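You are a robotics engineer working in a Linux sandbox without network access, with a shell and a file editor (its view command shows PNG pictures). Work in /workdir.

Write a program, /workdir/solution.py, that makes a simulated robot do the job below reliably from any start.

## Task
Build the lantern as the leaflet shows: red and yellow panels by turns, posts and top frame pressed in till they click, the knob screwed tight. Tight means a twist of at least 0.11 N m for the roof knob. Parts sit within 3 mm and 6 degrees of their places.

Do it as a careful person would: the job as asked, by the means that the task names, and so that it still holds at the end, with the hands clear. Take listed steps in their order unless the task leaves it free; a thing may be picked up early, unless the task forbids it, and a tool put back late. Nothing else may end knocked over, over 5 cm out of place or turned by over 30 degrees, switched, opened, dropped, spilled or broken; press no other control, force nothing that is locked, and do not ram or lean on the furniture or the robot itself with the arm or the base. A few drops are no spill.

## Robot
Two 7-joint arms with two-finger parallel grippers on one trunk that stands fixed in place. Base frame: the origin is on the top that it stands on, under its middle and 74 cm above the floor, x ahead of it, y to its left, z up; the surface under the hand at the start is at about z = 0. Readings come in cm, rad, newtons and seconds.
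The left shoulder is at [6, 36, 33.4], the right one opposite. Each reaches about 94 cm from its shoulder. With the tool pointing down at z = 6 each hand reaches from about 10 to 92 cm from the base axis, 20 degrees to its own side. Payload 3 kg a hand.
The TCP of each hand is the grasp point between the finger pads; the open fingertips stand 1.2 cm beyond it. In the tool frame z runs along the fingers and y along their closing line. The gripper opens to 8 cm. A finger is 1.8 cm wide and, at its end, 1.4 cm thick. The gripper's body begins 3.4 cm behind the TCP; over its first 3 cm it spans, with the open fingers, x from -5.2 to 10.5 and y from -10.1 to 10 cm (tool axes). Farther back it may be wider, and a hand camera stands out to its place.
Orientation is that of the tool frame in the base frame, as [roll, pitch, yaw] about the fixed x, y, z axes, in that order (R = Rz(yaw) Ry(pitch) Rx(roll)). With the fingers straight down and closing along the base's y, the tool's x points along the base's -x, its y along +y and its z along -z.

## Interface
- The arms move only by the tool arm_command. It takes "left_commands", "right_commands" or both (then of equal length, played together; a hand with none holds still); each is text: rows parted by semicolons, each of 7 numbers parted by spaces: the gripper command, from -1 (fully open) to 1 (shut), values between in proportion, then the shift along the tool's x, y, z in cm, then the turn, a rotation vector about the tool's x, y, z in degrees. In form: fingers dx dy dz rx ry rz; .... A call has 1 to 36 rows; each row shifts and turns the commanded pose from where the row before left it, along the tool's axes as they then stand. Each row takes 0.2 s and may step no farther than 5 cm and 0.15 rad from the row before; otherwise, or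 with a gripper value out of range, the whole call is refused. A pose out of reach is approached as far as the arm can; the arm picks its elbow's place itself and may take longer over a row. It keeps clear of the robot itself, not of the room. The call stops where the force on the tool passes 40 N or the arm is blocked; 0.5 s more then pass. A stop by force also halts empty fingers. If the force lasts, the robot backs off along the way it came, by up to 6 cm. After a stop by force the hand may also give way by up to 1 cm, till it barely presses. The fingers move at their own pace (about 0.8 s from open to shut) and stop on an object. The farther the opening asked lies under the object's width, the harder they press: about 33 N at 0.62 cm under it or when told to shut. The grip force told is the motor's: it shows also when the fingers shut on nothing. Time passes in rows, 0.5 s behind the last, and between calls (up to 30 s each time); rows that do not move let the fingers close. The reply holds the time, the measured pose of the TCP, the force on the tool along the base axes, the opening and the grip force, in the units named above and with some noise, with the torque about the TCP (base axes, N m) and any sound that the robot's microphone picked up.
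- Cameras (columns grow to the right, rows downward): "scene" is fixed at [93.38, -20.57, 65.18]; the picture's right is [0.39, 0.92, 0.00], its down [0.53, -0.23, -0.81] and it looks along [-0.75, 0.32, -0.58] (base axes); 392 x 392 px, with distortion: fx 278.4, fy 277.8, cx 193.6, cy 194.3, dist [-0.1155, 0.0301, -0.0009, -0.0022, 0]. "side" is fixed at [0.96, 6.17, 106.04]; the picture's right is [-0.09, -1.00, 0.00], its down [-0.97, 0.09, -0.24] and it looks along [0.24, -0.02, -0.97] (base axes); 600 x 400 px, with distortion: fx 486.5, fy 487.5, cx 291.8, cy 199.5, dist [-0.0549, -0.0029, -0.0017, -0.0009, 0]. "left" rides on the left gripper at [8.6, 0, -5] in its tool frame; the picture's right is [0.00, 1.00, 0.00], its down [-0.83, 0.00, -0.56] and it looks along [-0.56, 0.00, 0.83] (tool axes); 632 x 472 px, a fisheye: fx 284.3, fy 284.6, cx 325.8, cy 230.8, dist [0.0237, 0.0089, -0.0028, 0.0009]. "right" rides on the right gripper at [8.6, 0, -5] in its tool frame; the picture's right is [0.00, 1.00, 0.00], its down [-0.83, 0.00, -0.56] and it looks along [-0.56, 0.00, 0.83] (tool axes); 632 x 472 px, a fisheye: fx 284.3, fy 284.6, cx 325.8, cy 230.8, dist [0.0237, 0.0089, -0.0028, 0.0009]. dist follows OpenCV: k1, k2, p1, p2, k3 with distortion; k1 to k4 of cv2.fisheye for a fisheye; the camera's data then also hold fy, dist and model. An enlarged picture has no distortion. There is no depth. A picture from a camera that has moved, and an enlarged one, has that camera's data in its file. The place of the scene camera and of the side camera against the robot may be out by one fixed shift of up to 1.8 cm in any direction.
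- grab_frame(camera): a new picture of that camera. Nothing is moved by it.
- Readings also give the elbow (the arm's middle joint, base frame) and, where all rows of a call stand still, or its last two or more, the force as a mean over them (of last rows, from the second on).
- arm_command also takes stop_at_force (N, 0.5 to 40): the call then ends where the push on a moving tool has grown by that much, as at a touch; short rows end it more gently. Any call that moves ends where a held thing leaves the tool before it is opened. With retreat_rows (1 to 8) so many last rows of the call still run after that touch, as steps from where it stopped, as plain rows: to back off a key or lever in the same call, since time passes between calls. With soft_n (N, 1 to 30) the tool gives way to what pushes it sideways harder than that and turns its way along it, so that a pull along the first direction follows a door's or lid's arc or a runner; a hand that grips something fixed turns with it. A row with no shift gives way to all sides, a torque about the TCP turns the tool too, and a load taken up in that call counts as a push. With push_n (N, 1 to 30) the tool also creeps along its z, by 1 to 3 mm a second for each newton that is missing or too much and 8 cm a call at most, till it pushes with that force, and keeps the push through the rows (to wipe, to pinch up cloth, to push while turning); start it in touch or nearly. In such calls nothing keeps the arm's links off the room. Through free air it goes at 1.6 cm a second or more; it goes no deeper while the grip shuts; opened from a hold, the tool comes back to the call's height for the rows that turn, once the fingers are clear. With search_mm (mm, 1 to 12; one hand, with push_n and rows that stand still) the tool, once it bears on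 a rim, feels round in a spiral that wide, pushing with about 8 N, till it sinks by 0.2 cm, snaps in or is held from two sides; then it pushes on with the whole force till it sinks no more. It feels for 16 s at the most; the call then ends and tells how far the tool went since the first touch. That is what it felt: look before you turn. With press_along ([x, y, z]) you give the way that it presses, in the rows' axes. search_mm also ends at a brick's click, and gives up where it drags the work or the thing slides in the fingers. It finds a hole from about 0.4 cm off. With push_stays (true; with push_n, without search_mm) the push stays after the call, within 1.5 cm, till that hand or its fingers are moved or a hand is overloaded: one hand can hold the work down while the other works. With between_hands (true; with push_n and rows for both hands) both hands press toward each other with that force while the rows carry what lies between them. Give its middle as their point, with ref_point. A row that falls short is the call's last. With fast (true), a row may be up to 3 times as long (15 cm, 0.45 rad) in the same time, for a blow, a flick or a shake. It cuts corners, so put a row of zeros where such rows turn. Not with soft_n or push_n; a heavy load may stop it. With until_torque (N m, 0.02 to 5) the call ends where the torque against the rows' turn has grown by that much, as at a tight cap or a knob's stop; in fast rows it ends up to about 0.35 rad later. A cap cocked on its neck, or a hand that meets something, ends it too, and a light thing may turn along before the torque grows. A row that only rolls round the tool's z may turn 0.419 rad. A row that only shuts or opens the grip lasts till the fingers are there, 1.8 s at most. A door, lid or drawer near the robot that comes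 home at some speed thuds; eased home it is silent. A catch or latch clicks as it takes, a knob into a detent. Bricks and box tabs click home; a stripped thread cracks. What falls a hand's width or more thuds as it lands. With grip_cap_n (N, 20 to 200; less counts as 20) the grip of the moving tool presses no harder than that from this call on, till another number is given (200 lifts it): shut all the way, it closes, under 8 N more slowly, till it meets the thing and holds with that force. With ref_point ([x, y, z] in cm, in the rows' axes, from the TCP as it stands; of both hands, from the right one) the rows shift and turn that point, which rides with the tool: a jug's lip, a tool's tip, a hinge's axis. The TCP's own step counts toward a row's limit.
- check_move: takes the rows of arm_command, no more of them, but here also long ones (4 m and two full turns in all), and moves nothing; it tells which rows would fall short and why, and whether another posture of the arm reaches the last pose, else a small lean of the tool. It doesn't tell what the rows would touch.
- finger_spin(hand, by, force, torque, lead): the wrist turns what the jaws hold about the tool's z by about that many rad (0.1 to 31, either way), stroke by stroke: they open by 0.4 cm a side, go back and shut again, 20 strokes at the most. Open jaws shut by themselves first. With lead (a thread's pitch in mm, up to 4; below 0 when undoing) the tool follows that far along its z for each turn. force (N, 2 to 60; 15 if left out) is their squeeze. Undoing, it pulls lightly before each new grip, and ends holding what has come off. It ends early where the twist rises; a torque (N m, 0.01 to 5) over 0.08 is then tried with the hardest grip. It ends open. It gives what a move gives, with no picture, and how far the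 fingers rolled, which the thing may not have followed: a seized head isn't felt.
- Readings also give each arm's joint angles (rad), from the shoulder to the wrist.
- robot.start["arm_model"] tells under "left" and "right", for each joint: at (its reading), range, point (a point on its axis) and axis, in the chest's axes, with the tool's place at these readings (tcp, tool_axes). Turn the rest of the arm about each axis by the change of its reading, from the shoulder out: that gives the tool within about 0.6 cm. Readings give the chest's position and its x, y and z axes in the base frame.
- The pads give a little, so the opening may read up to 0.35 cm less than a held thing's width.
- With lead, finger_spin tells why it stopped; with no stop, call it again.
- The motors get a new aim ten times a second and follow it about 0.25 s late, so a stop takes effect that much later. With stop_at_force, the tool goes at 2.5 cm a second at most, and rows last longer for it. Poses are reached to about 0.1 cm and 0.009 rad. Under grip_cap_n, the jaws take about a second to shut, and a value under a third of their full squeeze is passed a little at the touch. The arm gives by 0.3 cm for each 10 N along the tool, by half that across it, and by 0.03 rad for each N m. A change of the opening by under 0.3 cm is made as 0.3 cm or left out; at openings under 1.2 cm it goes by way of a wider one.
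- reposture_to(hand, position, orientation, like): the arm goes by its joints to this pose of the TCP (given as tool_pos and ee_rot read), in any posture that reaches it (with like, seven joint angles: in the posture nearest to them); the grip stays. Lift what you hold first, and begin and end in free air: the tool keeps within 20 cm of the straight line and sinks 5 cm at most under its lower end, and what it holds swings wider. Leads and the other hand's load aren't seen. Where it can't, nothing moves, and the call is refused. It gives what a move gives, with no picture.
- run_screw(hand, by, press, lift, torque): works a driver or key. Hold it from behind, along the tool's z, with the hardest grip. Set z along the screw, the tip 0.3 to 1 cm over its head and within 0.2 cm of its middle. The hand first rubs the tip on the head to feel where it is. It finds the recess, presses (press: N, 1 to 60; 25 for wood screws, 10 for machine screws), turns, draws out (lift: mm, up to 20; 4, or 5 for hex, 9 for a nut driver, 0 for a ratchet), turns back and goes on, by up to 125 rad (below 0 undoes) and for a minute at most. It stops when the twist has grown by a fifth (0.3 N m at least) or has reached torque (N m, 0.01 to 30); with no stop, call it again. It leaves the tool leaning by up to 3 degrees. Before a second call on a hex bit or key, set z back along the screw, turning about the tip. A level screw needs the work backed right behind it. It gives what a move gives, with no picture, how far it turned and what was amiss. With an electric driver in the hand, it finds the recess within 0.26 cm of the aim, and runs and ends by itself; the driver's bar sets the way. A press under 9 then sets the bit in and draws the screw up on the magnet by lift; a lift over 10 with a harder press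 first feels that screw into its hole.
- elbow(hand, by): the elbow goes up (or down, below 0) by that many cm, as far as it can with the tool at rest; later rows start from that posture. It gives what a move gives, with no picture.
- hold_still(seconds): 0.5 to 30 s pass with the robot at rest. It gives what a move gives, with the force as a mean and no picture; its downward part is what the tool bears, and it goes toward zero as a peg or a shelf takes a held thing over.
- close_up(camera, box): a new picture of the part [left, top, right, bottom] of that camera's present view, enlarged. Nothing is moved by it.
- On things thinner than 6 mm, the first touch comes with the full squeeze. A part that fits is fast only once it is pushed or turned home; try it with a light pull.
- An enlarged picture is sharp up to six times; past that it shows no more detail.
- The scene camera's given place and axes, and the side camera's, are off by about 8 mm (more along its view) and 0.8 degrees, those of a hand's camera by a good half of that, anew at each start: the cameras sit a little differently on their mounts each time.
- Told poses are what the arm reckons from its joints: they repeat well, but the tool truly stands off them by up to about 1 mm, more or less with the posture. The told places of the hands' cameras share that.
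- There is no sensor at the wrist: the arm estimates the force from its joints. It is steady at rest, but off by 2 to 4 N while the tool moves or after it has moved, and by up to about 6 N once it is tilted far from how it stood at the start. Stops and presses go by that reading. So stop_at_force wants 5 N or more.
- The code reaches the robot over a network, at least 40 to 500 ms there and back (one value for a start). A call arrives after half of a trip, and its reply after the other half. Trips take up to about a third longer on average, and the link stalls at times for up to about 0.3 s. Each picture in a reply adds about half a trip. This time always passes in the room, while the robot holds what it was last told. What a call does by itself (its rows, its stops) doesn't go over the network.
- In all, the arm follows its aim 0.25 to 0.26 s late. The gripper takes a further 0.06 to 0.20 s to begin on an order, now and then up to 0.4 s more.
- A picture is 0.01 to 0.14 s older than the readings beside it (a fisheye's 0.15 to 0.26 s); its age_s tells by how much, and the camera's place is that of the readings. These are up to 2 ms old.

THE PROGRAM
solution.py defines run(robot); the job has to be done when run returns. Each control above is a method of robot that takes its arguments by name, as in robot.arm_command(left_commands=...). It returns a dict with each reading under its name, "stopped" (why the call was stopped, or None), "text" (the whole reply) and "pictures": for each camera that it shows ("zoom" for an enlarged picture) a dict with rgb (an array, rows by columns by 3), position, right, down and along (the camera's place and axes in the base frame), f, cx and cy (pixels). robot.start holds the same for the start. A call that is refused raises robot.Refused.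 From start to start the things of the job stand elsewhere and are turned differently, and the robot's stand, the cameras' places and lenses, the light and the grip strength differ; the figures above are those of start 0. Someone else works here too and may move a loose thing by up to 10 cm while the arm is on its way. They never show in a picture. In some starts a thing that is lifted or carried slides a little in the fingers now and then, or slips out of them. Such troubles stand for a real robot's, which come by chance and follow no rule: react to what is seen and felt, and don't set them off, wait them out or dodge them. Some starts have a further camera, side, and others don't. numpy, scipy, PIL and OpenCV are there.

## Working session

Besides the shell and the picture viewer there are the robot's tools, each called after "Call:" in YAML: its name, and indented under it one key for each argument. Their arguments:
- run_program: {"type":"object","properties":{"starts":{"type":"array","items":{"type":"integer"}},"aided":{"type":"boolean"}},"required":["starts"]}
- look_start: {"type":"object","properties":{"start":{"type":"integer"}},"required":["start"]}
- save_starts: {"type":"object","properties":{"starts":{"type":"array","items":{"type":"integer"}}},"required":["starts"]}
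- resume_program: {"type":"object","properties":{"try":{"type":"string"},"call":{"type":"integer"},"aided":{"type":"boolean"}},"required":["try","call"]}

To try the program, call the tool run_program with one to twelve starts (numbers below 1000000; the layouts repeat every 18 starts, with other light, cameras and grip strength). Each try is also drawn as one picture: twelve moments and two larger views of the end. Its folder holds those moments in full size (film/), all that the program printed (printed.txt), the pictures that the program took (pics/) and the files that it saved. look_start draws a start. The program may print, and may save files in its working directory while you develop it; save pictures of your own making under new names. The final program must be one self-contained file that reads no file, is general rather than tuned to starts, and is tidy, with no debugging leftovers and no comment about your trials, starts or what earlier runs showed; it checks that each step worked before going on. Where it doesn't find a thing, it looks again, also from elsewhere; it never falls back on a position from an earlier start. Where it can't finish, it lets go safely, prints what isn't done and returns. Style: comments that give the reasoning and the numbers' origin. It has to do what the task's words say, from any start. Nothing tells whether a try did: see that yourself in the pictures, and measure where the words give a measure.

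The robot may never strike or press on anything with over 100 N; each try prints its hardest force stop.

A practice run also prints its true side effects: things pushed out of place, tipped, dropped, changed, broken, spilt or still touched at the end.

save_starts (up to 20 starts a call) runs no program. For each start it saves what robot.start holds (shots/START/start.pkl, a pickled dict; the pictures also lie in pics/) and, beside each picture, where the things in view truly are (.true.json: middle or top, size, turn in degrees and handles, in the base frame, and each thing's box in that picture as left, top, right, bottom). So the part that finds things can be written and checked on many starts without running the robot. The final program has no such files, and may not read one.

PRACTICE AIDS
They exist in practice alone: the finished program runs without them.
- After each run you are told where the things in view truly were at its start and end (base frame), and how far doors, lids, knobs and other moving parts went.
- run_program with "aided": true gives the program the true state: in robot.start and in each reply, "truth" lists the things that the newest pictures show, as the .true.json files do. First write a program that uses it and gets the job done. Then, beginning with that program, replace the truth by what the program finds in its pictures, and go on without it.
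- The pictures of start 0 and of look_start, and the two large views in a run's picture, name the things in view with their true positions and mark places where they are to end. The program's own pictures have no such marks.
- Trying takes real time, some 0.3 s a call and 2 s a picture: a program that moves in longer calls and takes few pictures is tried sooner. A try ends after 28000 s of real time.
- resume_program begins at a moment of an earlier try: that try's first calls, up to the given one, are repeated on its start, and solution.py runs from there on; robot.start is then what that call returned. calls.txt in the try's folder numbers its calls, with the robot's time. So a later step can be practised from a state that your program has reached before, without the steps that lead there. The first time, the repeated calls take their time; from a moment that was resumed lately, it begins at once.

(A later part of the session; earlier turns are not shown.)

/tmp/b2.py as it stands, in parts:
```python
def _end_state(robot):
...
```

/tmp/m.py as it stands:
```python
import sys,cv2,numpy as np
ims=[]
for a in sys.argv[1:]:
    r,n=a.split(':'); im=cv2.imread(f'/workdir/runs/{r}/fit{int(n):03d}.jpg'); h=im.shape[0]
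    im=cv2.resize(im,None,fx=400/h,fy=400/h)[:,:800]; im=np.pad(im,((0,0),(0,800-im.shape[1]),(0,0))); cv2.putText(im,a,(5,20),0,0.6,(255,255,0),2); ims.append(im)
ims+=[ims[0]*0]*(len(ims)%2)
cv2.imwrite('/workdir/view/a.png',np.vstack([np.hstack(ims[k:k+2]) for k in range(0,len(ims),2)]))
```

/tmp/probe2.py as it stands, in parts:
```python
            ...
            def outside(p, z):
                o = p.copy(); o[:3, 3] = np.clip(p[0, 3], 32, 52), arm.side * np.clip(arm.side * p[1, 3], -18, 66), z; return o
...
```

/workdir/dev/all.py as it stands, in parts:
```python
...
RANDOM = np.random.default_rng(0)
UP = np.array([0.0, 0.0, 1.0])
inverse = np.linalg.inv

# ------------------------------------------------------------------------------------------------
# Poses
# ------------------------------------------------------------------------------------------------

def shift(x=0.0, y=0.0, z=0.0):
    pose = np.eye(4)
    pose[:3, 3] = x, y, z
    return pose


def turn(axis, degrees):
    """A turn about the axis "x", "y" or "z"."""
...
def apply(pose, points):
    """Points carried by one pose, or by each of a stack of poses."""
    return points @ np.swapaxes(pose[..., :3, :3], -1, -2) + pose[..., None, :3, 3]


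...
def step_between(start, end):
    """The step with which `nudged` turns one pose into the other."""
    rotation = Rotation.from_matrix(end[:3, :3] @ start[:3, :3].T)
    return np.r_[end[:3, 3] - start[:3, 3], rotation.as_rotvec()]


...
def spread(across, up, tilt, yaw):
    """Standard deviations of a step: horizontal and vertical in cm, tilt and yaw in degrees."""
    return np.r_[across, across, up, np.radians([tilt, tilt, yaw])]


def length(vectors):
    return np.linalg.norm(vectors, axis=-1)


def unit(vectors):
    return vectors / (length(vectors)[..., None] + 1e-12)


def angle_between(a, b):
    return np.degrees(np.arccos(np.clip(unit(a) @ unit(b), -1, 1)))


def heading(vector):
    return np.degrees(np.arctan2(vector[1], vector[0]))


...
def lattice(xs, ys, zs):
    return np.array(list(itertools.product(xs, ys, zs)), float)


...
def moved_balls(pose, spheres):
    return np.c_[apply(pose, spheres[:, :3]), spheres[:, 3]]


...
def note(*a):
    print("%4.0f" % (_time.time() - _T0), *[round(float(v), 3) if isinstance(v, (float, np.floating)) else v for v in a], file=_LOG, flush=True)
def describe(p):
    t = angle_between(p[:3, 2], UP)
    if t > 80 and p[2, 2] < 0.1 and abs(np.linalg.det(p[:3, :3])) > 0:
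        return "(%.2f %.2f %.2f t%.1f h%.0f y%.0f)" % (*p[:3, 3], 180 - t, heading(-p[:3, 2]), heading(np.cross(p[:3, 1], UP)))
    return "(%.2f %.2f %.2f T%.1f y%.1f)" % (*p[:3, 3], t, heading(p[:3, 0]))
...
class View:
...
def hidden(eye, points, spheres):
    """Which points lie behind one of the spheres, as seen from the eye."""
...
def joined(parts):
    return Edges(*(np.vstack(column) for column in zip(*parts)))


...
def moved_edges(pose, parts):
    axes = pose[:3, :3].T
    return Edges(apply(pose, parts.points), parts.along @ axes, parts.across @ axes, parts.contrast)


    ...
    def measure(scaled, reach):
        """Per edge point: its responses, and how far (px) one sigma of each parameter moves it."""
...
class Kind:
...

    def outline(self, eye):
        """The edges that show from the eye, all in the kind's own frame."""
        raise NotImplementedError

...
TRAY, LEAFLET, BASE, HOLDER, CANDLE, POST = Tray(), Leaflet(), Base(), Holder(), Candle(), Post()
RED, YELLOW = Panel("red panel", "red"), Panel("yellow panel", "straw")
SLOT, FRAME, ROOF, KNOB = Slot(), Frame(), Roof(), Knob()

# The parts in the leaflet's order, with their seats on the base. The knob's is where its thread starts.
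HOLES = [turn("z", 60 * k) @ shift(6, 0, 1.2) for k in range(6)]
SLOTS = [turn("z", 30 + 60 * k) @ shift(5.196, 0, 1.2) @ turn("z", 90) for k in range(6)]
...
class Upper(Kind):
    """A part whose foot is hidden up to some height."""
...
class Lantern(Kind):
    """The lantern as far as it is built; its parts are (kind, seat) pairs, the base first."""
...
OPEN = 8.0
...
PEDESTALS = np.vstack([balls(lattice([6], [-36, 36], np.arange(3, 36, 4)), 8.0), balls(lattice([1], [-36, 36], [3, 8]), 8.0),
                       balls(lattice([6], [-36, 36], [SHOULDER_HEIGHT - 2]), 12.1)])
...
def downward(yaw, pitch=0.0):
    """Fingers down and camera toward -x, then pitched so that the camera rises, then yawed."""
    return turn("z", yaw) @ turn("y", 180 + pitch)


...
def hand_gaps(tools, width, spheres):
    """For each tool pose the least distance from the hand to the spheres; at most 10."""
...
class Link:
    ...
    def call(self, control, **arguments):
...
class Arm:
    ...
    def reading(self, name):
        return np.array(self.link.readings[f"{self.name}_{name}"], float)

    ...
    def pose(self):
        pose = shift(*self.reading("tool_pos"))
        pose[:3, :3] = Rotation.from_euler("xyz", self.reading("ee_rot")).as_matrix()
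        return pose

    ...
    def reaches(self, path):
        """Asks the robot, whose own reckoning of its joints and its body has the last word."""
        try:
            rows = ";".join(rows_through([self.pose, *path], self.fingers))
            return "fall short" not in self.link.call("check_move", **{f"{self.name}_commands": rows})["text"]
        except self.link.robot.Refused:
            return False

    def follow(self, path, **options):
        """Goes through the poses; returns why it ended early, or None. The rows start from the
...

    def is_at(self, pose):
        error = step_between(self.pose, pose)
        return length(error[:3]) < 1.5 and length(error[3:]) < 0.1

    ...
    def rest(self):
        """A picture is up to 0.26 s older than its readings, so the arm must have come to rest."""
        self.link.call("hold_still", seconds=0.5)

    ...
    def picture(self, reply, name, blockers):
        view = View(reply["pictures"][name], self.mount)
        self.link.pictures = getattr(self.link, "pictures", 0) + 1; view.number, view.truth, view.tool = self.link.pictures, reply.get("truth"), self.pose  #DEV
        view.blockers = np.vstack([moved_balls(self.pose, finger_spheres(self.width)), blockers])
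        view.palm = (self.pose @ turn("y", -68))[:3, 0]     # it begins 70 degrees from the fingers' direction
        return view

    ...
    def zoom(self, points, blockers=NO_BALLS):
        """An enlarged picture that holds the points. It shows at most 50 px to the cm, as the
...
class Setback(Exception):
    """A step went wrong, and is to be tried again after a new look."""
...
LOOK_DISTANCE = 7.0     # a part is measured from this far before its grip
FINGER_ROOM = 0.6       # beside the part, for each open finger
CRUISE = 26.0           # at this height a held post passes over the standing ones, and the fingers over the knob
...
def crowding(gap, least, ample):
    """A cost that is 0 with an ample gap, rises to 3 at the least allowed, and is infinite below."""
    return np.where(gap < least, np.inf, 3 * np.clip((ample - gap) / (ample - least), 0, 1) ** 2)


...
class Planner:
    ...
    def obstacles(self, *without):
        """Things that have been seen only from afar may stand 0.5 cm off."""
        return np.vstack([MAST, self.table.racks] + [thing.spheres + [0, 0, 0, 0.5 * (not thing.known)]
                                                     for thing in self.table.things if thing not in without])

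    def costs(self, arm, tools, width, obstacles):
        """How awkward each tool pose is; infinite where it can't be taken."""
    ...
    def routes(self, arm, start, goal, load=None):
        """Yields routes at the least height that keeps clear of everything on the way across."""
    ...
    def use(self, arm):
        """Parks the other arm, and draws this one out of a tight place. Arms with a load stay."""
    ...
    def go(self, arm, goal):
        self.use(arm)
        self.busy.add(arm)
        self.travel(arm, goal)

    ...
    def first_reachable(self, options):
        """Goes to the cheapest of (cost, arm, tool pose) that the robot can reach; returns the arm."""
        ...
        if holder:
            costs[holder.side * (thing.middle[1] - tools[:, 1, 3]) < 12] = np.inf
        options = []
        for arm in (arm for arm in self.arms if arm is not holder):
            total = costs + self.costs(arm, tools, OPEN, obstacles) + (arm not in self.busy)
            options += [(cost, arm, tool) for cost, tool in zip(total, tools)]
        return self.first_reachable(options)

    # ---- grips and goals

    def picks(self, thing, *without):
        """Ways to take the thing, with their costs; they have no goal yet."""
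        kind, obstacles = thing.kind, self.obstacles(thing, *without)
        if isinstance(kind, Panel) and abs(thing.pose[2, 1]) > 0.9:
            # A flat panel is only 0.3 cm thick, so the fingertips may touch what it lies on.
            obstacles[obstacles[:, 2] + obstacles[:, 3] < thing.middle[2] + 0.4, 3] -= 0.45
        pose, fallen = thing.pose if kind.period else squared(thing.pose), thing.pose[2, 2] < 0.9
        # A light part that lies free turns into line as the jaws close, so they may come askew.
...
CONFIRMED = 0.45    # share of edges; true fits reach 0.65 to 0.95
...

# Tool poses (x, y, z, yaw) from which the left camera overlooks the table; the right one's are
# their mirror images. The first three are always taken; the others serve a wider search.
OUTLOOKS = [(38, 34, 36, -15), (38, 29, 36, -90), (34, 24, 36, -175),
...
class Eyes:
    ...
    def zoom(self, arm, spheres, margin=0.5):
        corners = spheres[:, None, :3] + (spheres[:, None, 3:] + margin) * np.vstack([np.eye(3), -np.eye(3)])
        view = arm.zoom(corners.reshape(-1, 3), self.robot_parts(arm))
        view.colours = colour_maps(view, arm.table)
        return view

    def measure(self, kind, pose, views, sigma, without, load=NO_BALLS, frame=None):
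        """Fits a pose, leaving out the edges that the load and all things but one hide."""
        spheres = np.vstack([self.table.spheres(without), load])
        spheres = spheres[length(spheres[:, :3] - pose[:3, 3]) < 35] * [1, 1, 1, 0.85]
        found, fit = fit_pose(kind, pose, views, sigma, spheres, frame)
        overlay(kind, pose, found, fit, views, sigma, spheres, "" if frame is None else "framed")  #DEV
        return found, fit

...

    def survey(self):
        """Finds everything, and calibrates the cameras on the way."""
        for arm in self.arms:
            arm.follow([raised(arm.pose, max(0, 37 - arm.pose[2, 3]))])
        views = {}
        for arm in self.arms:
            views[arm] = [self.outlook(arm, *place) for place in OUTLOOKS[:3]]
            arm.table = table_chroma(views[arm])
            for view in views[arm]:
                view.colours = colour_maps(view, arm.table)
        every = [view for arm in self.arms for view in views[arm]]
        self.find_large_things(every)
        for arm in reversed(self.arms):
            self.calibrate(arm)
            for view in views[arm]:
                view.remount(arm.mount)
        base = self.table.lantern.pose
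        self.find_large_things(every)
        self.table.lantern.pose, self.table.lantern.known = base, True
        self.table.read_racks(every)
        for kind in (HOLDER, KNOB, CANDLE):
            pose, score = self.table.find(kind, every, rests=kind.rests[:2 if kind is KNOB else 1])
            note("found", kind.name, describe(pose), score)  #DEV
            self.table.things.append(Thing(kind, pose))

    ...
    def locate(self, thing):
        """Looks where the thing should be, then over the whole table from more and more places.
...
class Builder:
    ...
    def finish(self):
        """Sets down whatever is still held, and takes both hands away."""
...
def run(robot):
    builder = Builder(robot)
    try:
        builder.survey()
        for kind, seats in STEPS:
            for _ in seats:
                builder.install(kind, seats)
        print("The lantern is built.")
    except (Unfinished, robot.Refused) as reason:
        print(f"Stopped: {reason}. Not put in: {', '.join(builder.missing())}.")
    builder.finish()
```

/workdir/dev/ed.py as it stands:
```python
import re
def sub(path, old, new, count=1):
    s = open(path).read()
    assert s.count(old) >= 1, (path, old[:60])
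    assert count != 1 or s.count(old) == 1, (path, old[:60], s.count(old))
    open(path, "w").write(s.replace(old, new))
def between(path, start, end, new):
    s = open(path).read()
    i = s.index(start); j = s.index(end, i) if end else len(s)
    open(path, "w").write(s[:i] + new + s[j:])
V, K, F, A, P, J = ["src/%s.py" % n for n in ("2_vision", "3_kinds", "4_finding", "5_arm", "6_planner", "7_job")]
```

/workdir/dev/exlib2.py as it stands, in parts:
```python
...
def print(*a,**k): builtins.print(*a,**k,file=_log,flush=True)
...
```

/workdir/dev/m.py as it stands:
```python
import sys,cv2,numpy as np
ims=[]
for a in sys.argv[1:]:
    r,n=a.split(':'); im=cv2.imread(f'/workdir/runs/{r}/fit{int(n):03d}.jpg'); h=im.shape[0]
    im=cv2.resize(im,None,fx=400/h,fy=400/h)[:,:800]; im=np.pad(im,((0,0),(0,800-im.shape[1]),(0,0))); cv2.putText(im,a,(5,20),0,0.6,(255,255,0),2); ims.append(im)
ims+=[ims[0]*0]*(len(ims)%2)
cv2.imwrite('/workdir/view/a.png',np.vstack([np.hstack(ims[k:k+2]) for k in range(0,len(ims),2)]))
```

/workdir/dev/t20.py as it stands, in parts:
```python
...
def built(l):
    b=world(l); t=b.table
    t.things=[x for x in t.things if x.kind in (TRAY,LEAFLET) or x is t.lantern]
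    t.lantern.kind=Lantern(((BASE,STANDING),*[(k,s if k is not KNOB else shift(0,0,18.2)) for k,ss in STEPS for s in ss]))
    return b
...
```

```bash
cd /workdir; cat > dev/t22.py <<'E'
import sys; A_=sys.argv[1:]; sys.argv=['x','lib']
exec(open('/workdir/dev/t20.py').read())
def touching(tools, panel, out, height, along, w):
    tools = np.array(tools)
    tools[:, :3, 3] = 0
    tips = apply(tools, lattice([-0.9, 0.9], [-1.4-w/2, 1.4+w/2], [1.2]))
    lead = tips[np.arange(len(tips)), np.argmin(tips @ out, 1)]
    tools[:, :3, 3] = panel[:3, 3] + height[:,None] * UP + 0.15*out + along[:,None]*np.cross(UP,out) - lead
    return tools
for l in map(int,A_):
    b=built(l); L=b.table.lantern; pl=b.planner
    for kind,seat in [p for p in L.kind.parts if isinstance(p[0],Panel)]:
        panel=L.pose@seat; out=unit((panel-L.pose)[:3,3]*[1,1,0])
        if 40<abs(heading(out))<140: continue
        N=6000
        G=np.c_[RANDOM.uniform(-80,80,N),RANDOM.uniform(30,90,N),RANDOM.uniform(-180,180,N),RANDOM.uniform(5,8,N),RANDOM.uniform(-1,1,N)]
        G[:N//2,2]/=3
        base=np.array([downward(heading(out)+s,p)@turn('z',r) for s,p,r,_,_ in G])
        own=np.vstack([moved_balls(L.pose@s,k.spheres) for k,s in L.kind.parts if s is not seat])
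        obs=np.vstack([pl.obstacles(L),own])
        for name,slope in (('push',0),('flick',0.15)):
          for w in (0,8):
            res=[]; t0=time.time()
            tools=touching(base,panel,out,G[:,3],G[:,4],w); tools[:,:3,3]-=slope*G[:,3:4]*out
            g=hand_gaps(tools,w,obs); ok=np.flatnonzero((g>0.15))
            for arm in b.arms:
                c=np.max([pl.costs(arm,tools[ok]@shift(0,0,-d),w,obs) for d in (0,10)],0)
                res+=[(round(float(x),1),arm.name[0],G[k].round(1).tolist(),round(float(g[k]),1)) for x,k in zip(c,ok) if np.isfinite(x)]
            res.sort(); print('L',l,round(heading(out)),name,w,len(res),res[:2],'%.1fs'%(time.time()-t0),flush=True)
E
(time python3 dev/t22.py 0 2 6 > /tmp/o1.txt) 2>&1 | grep real & python3 dev/t22.py 9 17 1 > /tmp/o2.txt; wait; cat /tmp/o1.txt /tmp/o2.txt
```

```text
real	1m17.486s
L 0 178 push 0 126 [(3.0, 'l', [26.6, 44.1, 8.7, 6.2, 0.9], 0.6), (3.6, 'l', [46.2, 49.9, 6.1, 6.6, 0.7], 0.5)] 3.8s
L 0 178 push 8 228 [(3.1, 'l', [46.4, 44.6, 18.5, 5.2, 0.7], 0.5), (3.1, 'r', [-9.3, 40.0, -6.2, 5.1, 0.6], 0.5)] 3.9s
L 0 178 flick 0 24 [(6.1, 'l', [-9.5, 56.8, 4.7, 7.2, -0.9], 0.7), (6.6, 'l', [-11.2, 53.9, -6.5, 7.1, -0.7], 0.3)] 2.6s
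L 0 178 flick 8 90 [(4.4, 'r', [-10.7, 45.1, -2.7, 5.9, 0.6], 0.4), (4.4, 'r', [18.7, 42.7, -0.1, 5.4, 0.4], 0.5)] 3.8s
L 0 -2 push 0 20 [(5.1, 'l', [-53.3, 51.9, -20.0, 7.2, -0.5], 0.2), (5.1, 'l', [-42.3, 49.0, -23.9, 6.5, -0.2], 0.4)] 2.8s
L 0 -2 push 8 50 [(5.1, 'l', [-40.0, 40.1, -23.2, 5.6, -0.5], 0.2), (5.1, 'l', [39.0, 40.7, 18.1, 5.0, 0.2], 0.5)] 2.9s
L 0 -2 flick 0 0 [] 2.4s
L 0 -2 flick 8 0 [] 2.5s
L 2 -178 push 0 304 [(2.9, 'l', [17.1, 43.1, 9.1, 6.2, 0.9], 0.6), (2.9, 'r', [-10.2, 44.1, 8.5, 6.0, -0.5], 0.6)] 3.0s
L 2 -178 push 8 545 [(1.9, 'r', [-26.1, 46.5, -11.0, 5.6, -0.7], 1.1), (2.0, 'l', [23.2, 47.9, 14.3, 5.4, 0.2], 1.1)] 4.0s
L 2 -178 flick 0 49 [(3.9, 'r', [-17.5, 50.7, -7.8, 6.4, -0.8], 0.5), (4.5, 'l', [16.0, 51.4, 6.7, 6.3, 1.0], 0.5)] 2.2s
L 2 -178 flick 8 175 [(2.9, 'r', [-20.9, 51.4, -11.1, 5.4, -0.1], 0.7), (3.1, 'l', [27.1, 49.2, 9.7, 5.2, -0.4], 0.6)] 2.8s
L 2 2 push 0 12 [(6.2, 'l', [37.1, 43.8, 7.0, 6.4, 0.6], 0.2), (6.3, 'r', [37.1, 43.8, 7.0, 6.4, 0.6], 0.2)] 2.5s
L 2 2 push 8 23 [(4.7, 'r', [48.0, 42.5, 25.7, 5.2, 0.8], 0.4), (4.9, 'l', [48.0, 42.5, 25.7, 5.2, 0.8], 0.4)] 2.8s
L 2 2 flick 0 0 [] 2.4s
L 2 2 flick 8 0 [] 2.9s
L 6 -177 push 0 310 [(2.9, 'r', [-10.4, 47.4, -12.4, 6.3, -1.0], 0.7), (3.0, 'r', [-18.2, 47.8, -15.6, 6.3, -0.8], 0.6)] 3.9s
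L 6 -177 push 8 460 [(2.0, 'r', [-37.7, 46.9, -20.3, 5.5, 0.2], 1.0), (2.1, 'r', [-24.8, 43.7, -8.7, 5.4, 0.3], 0.9)] 5.2s
L 6 -177 flick 0 41 [(4.5, 'r', [-13.7, 55.3, 2.1, 5.8, -0.9], 0.4), (5.1, 'l', [2.3, 47.7, 11.3, 6.4, -0.6], 0.2)] 2.6s
L 6 -177 flick 8 159 [(2.9, 'l', [25.7, 48.2, 19.5, 5.6, -0.4], 0.6), (3.1, 'r', [6.9, 46.6, -2.4, 5.8, 0.1], 0.6)] 4.0s
L 6 3 push 0 14 [(5.3, 'l', [41.9, 44.5, 13.1, 6.5, 0.5], 0.2), (5.3, 'r', [41.9, 44.5, 13.1, 6.5, 0.5], 0.2)] 3.0s
L 6 3 push 8 49 [(4.1, 'r', [41.6, 41.4, 25.7, 5.1, 0.3], 0.4), (4.1, 'r', [43.2, 40.4, 21.7, 5.4, 0.9], 0.4)] 3.0s
L 6 3 flick 0 0 [] 3.3s
L 6 3 flick 8 0 [] 3.6s
L 9 -179 push 0 54 [(5.3, 'r', [34.1, 48.2, 3.0, 6.3, 0.8], 0.8), (5.6, 'l', [-23.2, 78.6, -41.4, 5.8, -0.9], 1.0)] 3.9s
L 9 -179 push 8 76 [(4.1, 'r', [-43.1, 49.5, -179.4, 6.0, 0.1], 0.4), (4.4, 'l', [42.0, 39.1, 16.2, 5.0, 0.0], 0.3)] 4.2s
L 9 -179 flick 0 13 [(6.2, 'l', [-13.6, 56.1, -7.4, 6.9, -0.9], 0.6), (7.0, 'l', [-11.2, 53.9, -6.5, 7.1, -0.7], 0.3)] 3.0s
L 9 -179 flick 8 44 [(5.4, 'l', [-0.7, 62.9, -7.9, 6.6, -0.1], 1.0), (5.5, 'l', [-2.0, 57.9, -22.4, 5.8, -0.1], 0.6)] 3.9s
L 9 1 push 0 115 [(3.4, 'l', [-36.5, 48.8, -3.1, 6.3, 0.0], 0.6), (3.5, 'l', [-42.3, 49.0, -23.9, 6.5, -0.2], 0.4)] 4.2s
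L 9 1 push 8 238 [(2.8, 'l', [39.0, 40.7, 18.1, 5.0, 0.2], 0.5), (2.9, 'l', [27.7, 43.5, 13.8, 5.4, -0.5], 0.7)] 4.9s
L 9 1 flick 0 4 [(5.0, 'l', [18.6, 47.9, -1.3, 6.5, 0.9], 0.3), (5.1, 'l', [28.3, 48.1, 4.6, 6.6, 0.9], 0.2)] 3.6s
L 9 1 flick 8 26 [(3.7, 'l', [-26.2, 46.4, -13.9, 5.5, 0.1], 0.6), (3.9, 'l', [21.5, 44.3, 7.1, 5.6, 1.0], 0.4)] 4.0s
L 17 -173 push 0 56 [(6.0, 'r', [5.9, 45.0, -11.4, 6.2, -0.4], 0.2), (6.0, 'r', [7.1, 64.8, 26.9, 6.8, -0.6], 0.5)] 3.9s
L 17 -173 push 8 122 [(3.7, 'l', [19.2, 40.6, 168.4, 5.1, 0.9], 0.4), (3.8, 'l', [29.1, 51.8, 174.0, 5.9, 0.6], 0.5)] 4.7s
L 17 -173 flick 0 13 [(6.3, 'r', [1.5, 54.4, -11.8, 6.9, 0.8], 0.5), (6.4, 'r', [-0.4, 58.8, 8.8, 5.8, -0.7], 0.4)] 3.1s
L 17 -173 flick 8 79 [(4.7, 'l', [32.3, 59.3, 178.9, 7.0, -0.2], 0.4), (4.9, 'r', [-4.7, 64.7, -0.2, 5.8, -0.3], 1.0)] 2.8s
L 17 7 push 0 109 [(3.3, 'r', [39.8, 52.7, 31.0, 6.6, 0.8], 0.7), (3.4, 'r', [32.3, 48.0, 13.2, 7.0, 0.9], 0.5)] 3.0s
L 17 7 push 8 186 [(3.1, 'r', [39.2, 41.6, 22.1, 5.5, 0.6], 0.4), (3.1, 'r', [48.0, 42.5, 25.7, 5.2, 0.8], 0.4)] 3.4s
L 17 7 flick 0 4 [(5.1, 'r', [15.9, 45.7, -3.1, 6.2, 0.9], 0.2), (5.2, 'r', [28.8, 51.9, 18.5, 6.3, 0.8], 0.3)] 2.4s
L 17 7 flick 8 10 [(3.9, 'l', [-7.8, 42.6, -4.0, 5.5, 0.2], 0.4), (4.0, 'r', [-7.8, 42.6, -4.0, 5.5, 0.2], 0.4)] 2.9s
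L 1 -171 push 0 493 [(2.4, 'l', [21.8, 48.0, -2.4, 6.2, 0.3], 0.8), (2.7, 'r', [-31.8, 52.8, 4.2, 6.5, -0.8], 0.9)] 2.8s
L 1 -171 push 8 907 [(1.9, 'l', [6.9, 46.6, -2.4, 5.8, 0.1], 1.1), (2.0, 'l', [11.0, 50.0, 10.3, 6.2, 0.1], 1.1)] 4.3s
L 1 -171 flick 0 88 [(4.0, 'r', [-14.4, 58.9, -0.5, 6.3, -0.9], 0.6), (4.1, 'r', [-13.7, 55.3, 2.1, 5.8, -0.9], 0.4)] 2.9s
L 1 -171 flick 8 378 [(2.9, 'l', [-3.0, 56.2, -5.6, 6.7, 0.2], 1.0), (2.9, 'l', [6.9, 46.6, -2.4, 5.8, 0.1], 0.6)] 3.4s
L 1 9 push 0 35 [(4.7, 'l', [39.4, 51.1, 21.3, 6.8, -0.3], 0.5), (4.8, 'l', [51.8, 52.9, 8.0, 6.1, 0.5], 0.3)] 3.4s
L 1 9 push 8 70 [(3.8, 'r', [41.6, 41.4, 25.7, 5.1, 0.3], 0.4), (3.9, 'l', [41.6, 41.4, 25.7, 5.1, 0.3], 0.4)] 3.7s
L 1 9 flick 0 1 [(7.5, 'l', [47.6, 64.2, 40.2, 6.6, 0.3], 0.2)] 3.2s
L 1 9 flick 8 6 [(6.3, 'r', [19.5, 44.6, 17.9, 5.5, 0.7], 0.3), (6.4, 'l', [19.5, 44.6, 17.9, 5.5, 0.7], 0.3)] 3.5s
```

```bash
cd /workdir; cat > /tmp/e1.py <<'E'
exec(open("dev/ed.py").read())
sub(K, '''    def outline(self, eye):
        return joined([moved_edges(seat, kind.outline(apply(inverse(seat), eye[None])[0]))
                       for kind, seat in self.shown])''', '''    def without(self, seat):
        return Lantern([part for part in self.parts if length(part[1][:3, 3] - seat[:3, 3]) > 1])

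    def outline(self, eye):
        return joined([moved_edges(seat, kind.outline(apply(inverse(seat), eye[None])[0]))
                       for kind, seat in self.shown])


class Flank(Lantern):
    """The finished lantern as it shows from the side, but for its panels, which may lean."""

    def __init__(self, parts):
        super().__init__(parts)
        self.shown = [part for part in parts if part[0] in (BASE, POST, ROOF)]''')
sub(K, '''# The parts in the leaflet's order, with their seats on the base. The knob's is where its thread starts.''',
'''# The parts in the leaflet's order, with their seats on the base. A slot's y points inward, and the
# knob's seat is where its thread starts.''')
sub(A, '''    def is_at(self, pose):''', '''    def snatch(self, distance):
        """Draws the hand back along its fingers in a single fast row."""
        row = f"{self.fingers:.4f} 0 0 {-distance:.4f} 0 0 0"
        self.link.call("arm_command", **{f"{self.name}_commands": row}, fast=True)

    def is_at(self, pose):''')
sub(P, '''    # ---- grips and goals
''', '''    def go_and_see_lean(self, slot, earlier):
        """Brings a hand camera to a place, other than the earlier ones, from which a panel of the
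        finished lantern shows slantwise and under the roof's edge. Returns its arm."""
        lantern, obstacles = self.table.lantern, self.obstacles()
        panel, blockers = lantern.pose @ slot, np.vstack([self.obstacles(lantern), PEDESTALS, self.around(slot)])
        points = apply(panel, lattice([-1.9, 1.9], [0], [2, 4, 6, 8, 10]))
        # The camera may be rolled, and have the panel anywhere from 10 to 40 degrees off the fingers' direction.
        aims = np.array([turn("z", roll) @ turn("y", off) @ shift(*-self.arms[0].camera[:3, 3])
                         for roll in range(0, 360, 30) for off in (10, 40)])
        tools, costs = [], []
        for slant, pitch, distance in lattice([-58, -48, -36, 36, 48, 58], [45, 58, 70, 82], [17, 23, 30]):
            sight = shift(*points.mean(0)) @ downward(heading(-panel[:3, 1]) + slant, pitch) @ shift(0, 0, -distance)
            eye = sight[:3, 3]
            # How far the edges that show move across the picture as the panel leans.
            plain = length(points[~hidden(eye, points, blockers), 2]) * abs(np.sin(np.radians(slant))) / distance
            tools += list(sight @ aims)
            costs += [2 / (plain + 0.01) + 3 * sum(length(eye - view.eye) < 8 for view in earlier)] * len(aims)
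        tools = np.array(tools)
        costs += crowding(hand_gaps(tools, OPEN, obstacles), 1.5, 4.0)
        tools, costs = tools[costs < 20], costs[costs < 20]
        return self.first_reachable([(cost, arm, tool) for arm in self.arms for cost, tool in
                                     zip(costs + self.costs(arm, tools, OPEN, obstacles) + (arm not in self.busy), tools)])

    def around(self, slot):
        """The lantern's spheres, but for those of the panel in this slot."""
        return moved_balls(self.table.lantern.pose, self.table.lantern.kind.without(slot).spheres)

    def choose_nudge(self, slot, lean):
        """An arm, and a tool pose in which one of its open fingers has pushed a panel to this inward
        lean. The hand has little room between roof, leaflet and mast, so many poses are tried."""
        face = self.table.lantern.pose @ slot @ turn("x", -lean) @ shift(0, -0.15)
        inward, obstacles = face[:3, 1], np.vstack([self.obstacles(self.table.lantern), self.around(slot)])
        # Swing, pitch and roll of the hand, and where on the panel it pushes. Lower down it would shove the lantern.
        draws = RANDOM.uniform([-55, 38, -35, -0.8, 5.0], [55, 70, 35, 0.8, 7.0], (4000, 5))
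        tools = np.array([downward(heading(-inward) + swing, pitch) @ turn("z", roll + 180 * (k % 4 == 0))
                          for k, (swing, pitch, roll, _, _) in enumerate(draws)])
        corners = apply(tools, lattice([-0.9, 0.9], [-OPEN / 2 - 1.4, OPEN / 2 + 1.4], [1.2]))
        leading = corners[np.arange(len(tools)), np.argmax(corners @ inward, 1)]
        tools[:, :3, 3] = apply(face, np.c_[draws[:, 3], np.zeros(len(draws)), draws[:, 4]]) - leading
        tools = tools[hand_gaps(tools, OPEN, obstacles) > 0.15]
        options = []
        for arm in self.arms:
            costs = np.max([self.costs(arm, tools @ shift(0, 0, -back), OPEN, obstacles) for back in (0, RUN_UP)], axis=0)
            options += [(costs[k] + (arm not in self.busy), arm, tools[k]) for k in np.argsort(costs)[:12]]
        for cost, arm, tool in sorted(options, key=lambda option: option[0]):
            if np.isfinite(cost):
                self.use(arm)
                if any(arm.reaches([*path, tool]) for path in self.routes(arm, arm.pose, tool @ shift(0, 0, -RUN_UP))):
                    note("NUDGE", round(cost, 1), arm.name, describe(tool), hand_gaps(tool[None], OPEN, obstacles))  #DEV
                    return arm, tool
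        raise Setback("no finger gets at the leaning panel")

    # ---- grips and goals
''')
sub(P, '''FINGER_ROOM = 0.6 ''', '''RUN_UP = 10.0           # from this far back along its fingers, a hand that nudges a panel can rise past the roof
FINGER_ROOM = 0.6 ''')
sub(J, '''

# ------------------------------------------------------------------------------------------------
# Handling
''', '''
    def sight_flank(self, arm):
        """Measures the finished lantern from the side, and returns the picture."""
        lantern = self.table.lantern
        arm.rest()
        view = self.zoom(arm, np.vstack([moved_balls(pose, kind.spheres) for kind, pose in lantern.pieces if kind is POST]), 1.5)
        pose, fit = self.measure(Flank(lantern.kind.parts), lantern.pose, [view], spread(0.3, 0.08, 0.2, 3), None)
        if fit.share < CONFIRMED:
            lantern.known = False
            raise Setback("the lantern can't be made out")
        lantern.pose = pose
        return view

    def sight_leans(self):
        """How far each panel's middle stands inward of its place, by the number of its slot. A
        picture that is taken for one panel often shows the next one well enough too."""
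        lantern, offsets, views = self.table.lantern, {}, []
        order = sorted(range(6), key=lambda k: abs((lantern.pose @ SLOTS[k])[1, 1]))     # the hardest to see first
        for wanted in order * 3:
            if wanted in offsets:
                continue
            views.append(self.sight_flank(self.planner.go_and_see_lean(SLOTS[wanted], views)))
            for k in set(order) - set(offsets):
                panel = lantern.pose @ SLOTS[k]
                if angle_between(-panel[:3, 1], (views[-1].eye - panel[:3, 3]) * [1, 1, 0]) < 65:
                    pose, fit = self.measure(Upper(RED, 1.2), panel, views[-1:], LEANING, lantern, self.planner.around(SLOTS[k]))
                    offset = (inverse(panel) @ pose @ shift(0, 0, 5.5))[1, 3]
                    note("   lean", k, k == wanted, offset, np.degrees(fit.doubt[3]), fit.share, fit.count, "TRUE", true_lean(views[-1], panel))  #DEV
                    if fit.share > 0.6 and fit.count > 15 and fit.doubt[3] < np.radians(1.5 if k == wanted else 1.0):
                        offsets[k] = offset
        return offsets


# ------------------------------------------------------------------------------------------------
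# Handling
''')
sub(J, '''
# Tool poses (x, y, z, yaw) from''', '''# How far a panel may be off in its slot.
LEANING = np.r_[0.1, 0.04, 0.06, np.radians([5, 0.3, 0.5])]

# Tool poses (x, y, z, yaw) from''')
sub(J, '''    def survey(self):
        for _ in range(4):''', '''    def nudge(self, slot, leans_in, before):
        """Sets a leaning panel upright with a fingertip, a little more firmly for each try before.
        One that leans inward can't be pulled. But if it is bent in a little farther and let go
        suddenly, it springs over to the outside."""
        lantern, upright = self.table.lantern, before * 1.2
        lean = 8 + 0.5 * before if leans_in else upright
        arm, tool = self.planner.choose_nudge(slot, lean)
        deepest, arm.fingers = inverse(lantern.pose) @ tool, -1.0
        self.planner.go(arm, tool @ shift(0, 0, -RUN_UP))
        self.sight_flank(arm)
        tool, inward = lantern.pose @ deepest, (lantern.pose @ slot)[:3, 1]

        def push(short):
            """Goes along the fingers till the fingertip is so far short of its deepest place."""
            near, end = (tool @ shift(0, 0, -gap / (tool[:3, 2] @ inward)) for gap in (short + 1.2, short))
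            arm.follow([near], stop_at_force=10)
            arm.follow(np.linspace(near, end, 6), stop_at_force=10)
            for _ in range(2):
                if (end - arm.pose)[:3, 3] @ inward > 0.04:
                    arm.follow([end], stop_at_force=10)
            note("  pushed", lean, short, (arm.pose - end)[:3, 3] @ inward, step_between(end, arm.pose), arm.reading("contact_force"))  #DEV

        push(0)
        if leans_in:
            arm.snatch(RUN_UP - 2)
            self.link.call("hold_still", seconds=1)
        arm.follow([tool @ shift(0, 0, -RUN_UP)])

    def straighten(self):
        """The panels stand loose in their slots, and the work on the knob jogs them. One that has
        tipped leans by 5 degrees, with its middle 0.43 cm out of place. Returns how many are left so."""
        nudges, left = [], 6
        for rounds_left in reversed(range(7)):
            try:
                if not self.table.lantern.known and not self.eyes.locate(self.table.lantern):
                    break
                offsets = self.eyes.sight_leans()
            except Setback as setback:
                print(f"Looking again: {setback}.")
                continue
            leaning = [(k, offset > 0) for k, offset in offsets.items() if abs(offset) > 0.24]
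            note("LEANING", {k: round(float(v), 2) for k, v in offsets.items()})  #DEV
            left, done = len(leaning) + 6 - len(offsets), len(nudges)
            for k, leans_in in leaning * (rounds_left > 0):
                try:
                    self.nudge(SLOTS[k], leans_in, nudges.count((k, leans_in)))
                    nudges.append((k, leans_in))
                except Setback as setback:
                    print(f"Trying again: {setback}.")
            if len(nudges) == done:
                break
        return left

    def survey(self):
        for _ in range(4):''')
sub(J, '''        print("The lantern is built.")''', '''        left = builder.straighten()
        print(f"The lantern is built, but {left} of its panels may lean." if left else "The lantern is built.")''')
E
python3 /tmp/e1.py; cat >> src/0_dev.txt <<'E'

def true_lean(view, panel):
    for o in view.truth or []:
        d = np.array(o["centre"][:2]) - panel[:2, 3]
        if "panel" in o["name"] and "tray" not in o["name"] and length(d) < 1.5: return "%+d" % (o["tilt"] * np.sign(d @ panel[:2, 1]))
E
cat dev/b2.txt > /tmp/b3.py; cat >> /tmp/b3.py <<'E'

def run(robot):
    b = _end_state(robot)
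    print("left", b.straighten())
    b.finish()
E
python3 dev/build.py resume 048_start153 952 /tmp/b3.py
```

```text
2774 lines
```

Call:
resume_program:
  try: "048_start153"
  call: 1142
  aided: true

```text
start 153: the program crashed; ended at 1760 s after 38 calls; force stops 0; side effects: none; picture: runs/050_start153/film.png
truly, at the start (base frame, cm): lantern base middle [27.5, 5.7, 1.2], turned -88.0 degrees; candle holder middle [9.4, 20.1, 1.4], turned -74.0 degrees; battery candle middle [12.9, -0.9, 3.5], turned -32.0 degrees; fish panel middle [19.4, 40.5, 6.1], turned -90.0 degrees; blossom panel middle [28.1, 40.5, 6.1], turned -90.0 degrees; fish panel middle [23.6, 40.5, 6.1], turned -90.0 degrees; blossom panel middle [32.3, 40.5, 6.1], turned -90.0 degrees; fish panel middle [36.5, 40.5, 6.1], turned -90.0 degrees; blossom panel middle [40.4, 40.5, 6.1], turned -90.0 degrees; lantern roof middle [31.5, -17.2, 2.9], turned -90.0 degrees; lantern post middle [17.5, -31.5, 6.7], turned -90.0 degrees; lantern post middle [21.7, -31.5, 6.7], turned -90.0 degrees; lantern post middle [25.9, -31.5, 6.7], turned -90.0 degrees; lantern post middle [30.1, -31.5, 6.7], turned -90.0 degrees; lantern post middle [34.3, -31.5, 6.7], turned -90.0 degrees; lantern post middle [38.5, -31.5, 6.7], turned -90.0 degrees
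truly, at the end (base frame, cm): lantern base middle [27.6, 5.9, 1.2], turned -88.0 degrees; candle holder middle [27.6, 5.9, 2.6], turned -143.0 degrees; battery candle middle [27.6, 6.0, 5.0], turned 180.0 degrees; fish panel middle [22.8, 5.8, 6.7], turned 92.0 degrees; blossom panel middle [25.1, 10.0, 6.7], turned -148.0 degrees; blossom panel middle [25.4, 1.7, 6.7], turned -28.0 degrees; fish panel middle [30.7, 1.2, 6.7], turned -148.0 degrees; blossom panel middle [33.2, 6.1, 6.7], turned -88.0 degrees; lantern roof middle [27.7, 6.0, 15.9], turned 108.0 degrees; lantern post middle [22.6, 2.7, 7.3], turned 169.0 degrees; lantern post middle [32.7, 9.2, 7.3], turned 168.0 degrees; lantern post middle [33.0, 3.2, 7.3], turned 168.0 degrees; lantern post middle [27.9, 0.0, 7.3], turned -27.0 degrees; top frame middle [27.6, 5.9, 15.8], turned -147.0 degrees; roof knob middle [27.6, 5.9, 20.1], turned 57.0 degrees; roof tray middle [28.0, -20.7, 0.9], turned -90.0 degrees
Traceback (most recent call last):
  File "solution.py", line 2773, in run
    print("left", b.straighten())
                  ~~~~~~~~~~~~^^
  File "solution.py", line 2691, in straighten
    self.nudge(SLOTS[k], leans_in, nudges.count((k, leans_in)))
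    ~~~~~~~~~~^^^^^^^^^^^^^^^^^^^^^^^^^^^^^^^^^^^^^^^^^^^^^^^^^
  File "solution.py", line 2655, in nudge
    self.sight_flank(arm)
    ^^^^^^^^^^^^^^^^
AttributeError: 'Builder' object has no attribute 'sight_flank'
```

```bash
cd /workdir; sed -i 's/^        self.sight_flank(arm)$/        self.eyes.sight_flank(arm)/' src/7_job.py; cat runs/050_start153/log.txt | grep -v "@ " | cut -c1-220; python3 dev/m.py 050_start153:1 050_start153:2 050_start153:4 050_start153:5 050_start153:7 050_start153:8
```

```text
   8       @* arm_ 1691.7 [38.21, -2.21, 26.02] F [-1.3, -4.7, 0.2] w 8.0 P[+5 +5  ?  ? -5  ?] seen 014 B[27.6, 5.9] y-88 t0
   9 travel right (38.20 -2.23 17.35 t18.0 h-57 y123) [ 0.051 -0.053  0.024 -0.003 -0.001 -0.003] None via z38
  10       @* clos  None F None w None P[+5 +5  0 -5 -5  ?] seen 01234 B[27.6, 5.9] y-88 t0
  11   fit#1 lantern  (27.69 5.99 0.04 T0.2 y32.4) step [ 0.15  0.07 -0.02] [-0.1  0.2  1.3] share 0.57 n238 dbt [0.02 0.03 0.02]
  11       lean [('fish', 5), ('blos', 5), ('fish', 0), ('fish', 5), ('blos', 5)] [([27.6, 5.9, 1.2], -88.0)]
  11   fit#2 red panel  (30.52 1.63 1.21 T4.6 y32.3) step [ 0.05 -0.   -0.04] [ 4.6  0.1 -0.1] share 1.00 n60 dbt [0.03 0.03 0.04]
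  11       truth fish panel err [ 0.08  0.07 -0.01] tilt 5 yaw -148.0
  11    lean 4 False -0.447 0.48 1.0 60 TRUE -5
  11   fit#3 red panel  (32.87 6.11 1.20 T4.9 y92.4) step [-0.09  0.02 -0.03] [ 4.7 -0.1  0. ] share 1.00 n60 dbt [0.07 0.03 0.04]
  11       truth blossom panel err [ 0.14  0.04 -0.02] tilt 5 yaw -88.0
  11    lean 5 True -0.434 0.283 1.0 60 TRUE -5
  16 travel right (17.37 10.94 19.29 t5.0 h134 y-46) [ 0.013  0.055 -0.017  0.005 -0.003  0.004] None via z26
  17       @* clos  None F None w None P[+5 +5  0 -5 -5 -5] seen 012345 B[27.6, 5.9] y-88 t0
  17   fit#4 lantern  (27.69 5.84 0.02 T0.2 y32.2) step [-0.08 -0.13 -0.03] [ 0.  -0.  -0.1] share 0.61 n201 dbt [0.03 0.03 0.03]
  17       lean [('fish', 5), ('blos', 5), ('fish', 0), ('blos', 5), ('fish', 5), ('blos', 5)] [([27.6, 5.9, 1.2], -88.0)]
  17   fit#5 red panel  (24.93 10.25 1.20 T4.0 y-147.8) step [-0.01 -0.01 -0.01] [-4.   0.1  0. ] share 0.74 n34 dbt [0.05 0.04 0.06]
  17       truth blossom panel err [ 0.04 -0.07 -0.01] tilt 5 yaw -148.0
  17    lean 1 False 0.374 1.036 0.739 34 TRUE +5
  17   fit#6 red panel  (22.50 5.67 1.22 T2.8 y-87.7) step [-0.03 -0.   -0.01] [-2.7 -0.   0.1] share 0.48 n21 dbt [0.07 0.04 0.06]
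  17       truth fish panel err [-0.04 -0.11  0.01] tilt 5 yaw 92.0
  17    lean 2 True 0.251 0.766 0.477 21 TRUE +5
  20 twisted [-0.723 -0.325  1.758  2.168  0.291  0.962  1.665]
  22 UNTWIST right (42.00 10.94 39.98 t0.0 h-29 y61) [ 0.855  0.096  0.063  1.773 -0.007  1.272 -0.143]
  24 travel right (15.15 10.13 17.31 t18.0 h-180 y0) [ 0.015 -0.072 -0.032 -0.001 -0.    -0.   ] None via z40
  26   fit#7 lantern  (27.72 5.91 0.03 T0.1 y32.3) step [0.06 0.05 0.02] [ 0.1 -0.1  0.1] share 0.69 n301 dbt [0.02 0.03 0.02]
  26       lean [('fish', 5), ('blos', 5), ('fish', 0), ('blos', 5), ('fish', 5), ('blos', 5)] [([27.6, 5.9, 1.2], -88.0)]
  26   fit#8 red panel  (24.90 10.28 1.22 T1.0 y-147.7) step [ 0.05 -0.   -0.02] [-0.9  0.   0.1] share 0.72 n38 dbt [0.08 0.03 0.05]
  26       truth blossom panel err [-0.14  0.2   0.02] tilt 5 yaw -148.0
  26    lean 1 True 0.088 0.522 0.717 38 TRUE +5
  26   fit#9 red panel  (22.52 5.77 1.23 T4.6 y-87.7) step [-0.06 -0.   -0.01] [-4.5 -0.   0. ] share 0.69 n41 dbt [0.03 0.04 0.05]
  26       truth fish panel err [ 0.16 -0.02  0.01] tilt 5 yaw 92.0
  26    lean 2 False 0.43 0.863 0.695 41 TRUE +5
  31 travel right (39.91 11.32 17.32 t18.0 h4 y-176) [-0.094  0.106 -0.035  0.003  0.005  0.003] None via z29
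  33   fit#10 lantern  (27.66 5.93 0.04 T0.2 y32.5) step [-0.04  0.05  0.01] [-0.3  0.1  0.3] share 0.66 n278 dbt [0.03 0.02 0.02]
  33       lean [('fish', 5), ('fish', 0), ('fish', 5), ('blos', 5)] [([27.6, 5.9, 1.2], -88.0)]
  33   fit#11 red panel  (30.05 10.56 1.21 T0.4 y152.7) step [ 0.01 -0.01 -0.02] [0.2 0.  0.2] share 0.80 n47 dbt [0.08 0.03 0.06]
  33       truth fish panel err [ 0.05 -0.01  0.01] tilt 0 yaw -27.0
  33    lean 0 True -0.026 0.454 0.797 47 TRUE +0
  38 travel right (31.87 -6.42 16.93 t28.6 h-17 y104) [-0.009 -0.054  0.058 -0.005 -0.004  0.   ] None via z26
  40   fit#12 lantern  (27.60 5.95 -0.02 T0.3 y32.3) step [-0.04  0.05 -0.06] [ 0.   0.1 -0.2] share 0.70 n286 dbt [0.02 0.03 0.03]
  40       lean [('fish', 5), ('blos', 5), ('blos', 5), ('fish', 5), ('blos', 5)] [([27.6, 5.9, 1.2], -88.0)]
  40   fit#13 red panel  (25.22 1.34 1.19 T1.7 y-27.8) step [ 0.04 -0.   -0.02] [-1.4  0.  -0.1] share 0.77 n40 dbt [0.08 0.03 0.05]
  40       truth blossom panel err [-0.11 -0.22 -0.01] tilt 5 yaw -28.0
  40    lean 3 True 0.133 0.537 0.769 40 TRUE +5
  40 LEANING {4: -0.45, 5: -0.43, 1: 0.09, 2: 0.43, 0: -0.03, 3: 0.13}
  49 NUDGE 1.8 right (28.92 -3.70 7.47 t47.4 h-26 y-34) [1.179]
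  51 travel right (35.51 -6.96 14.25 t47.4 h-26 y-34) [-0.008 -0.     0.006  0.002 -0.004 -0.004] None via z26
```

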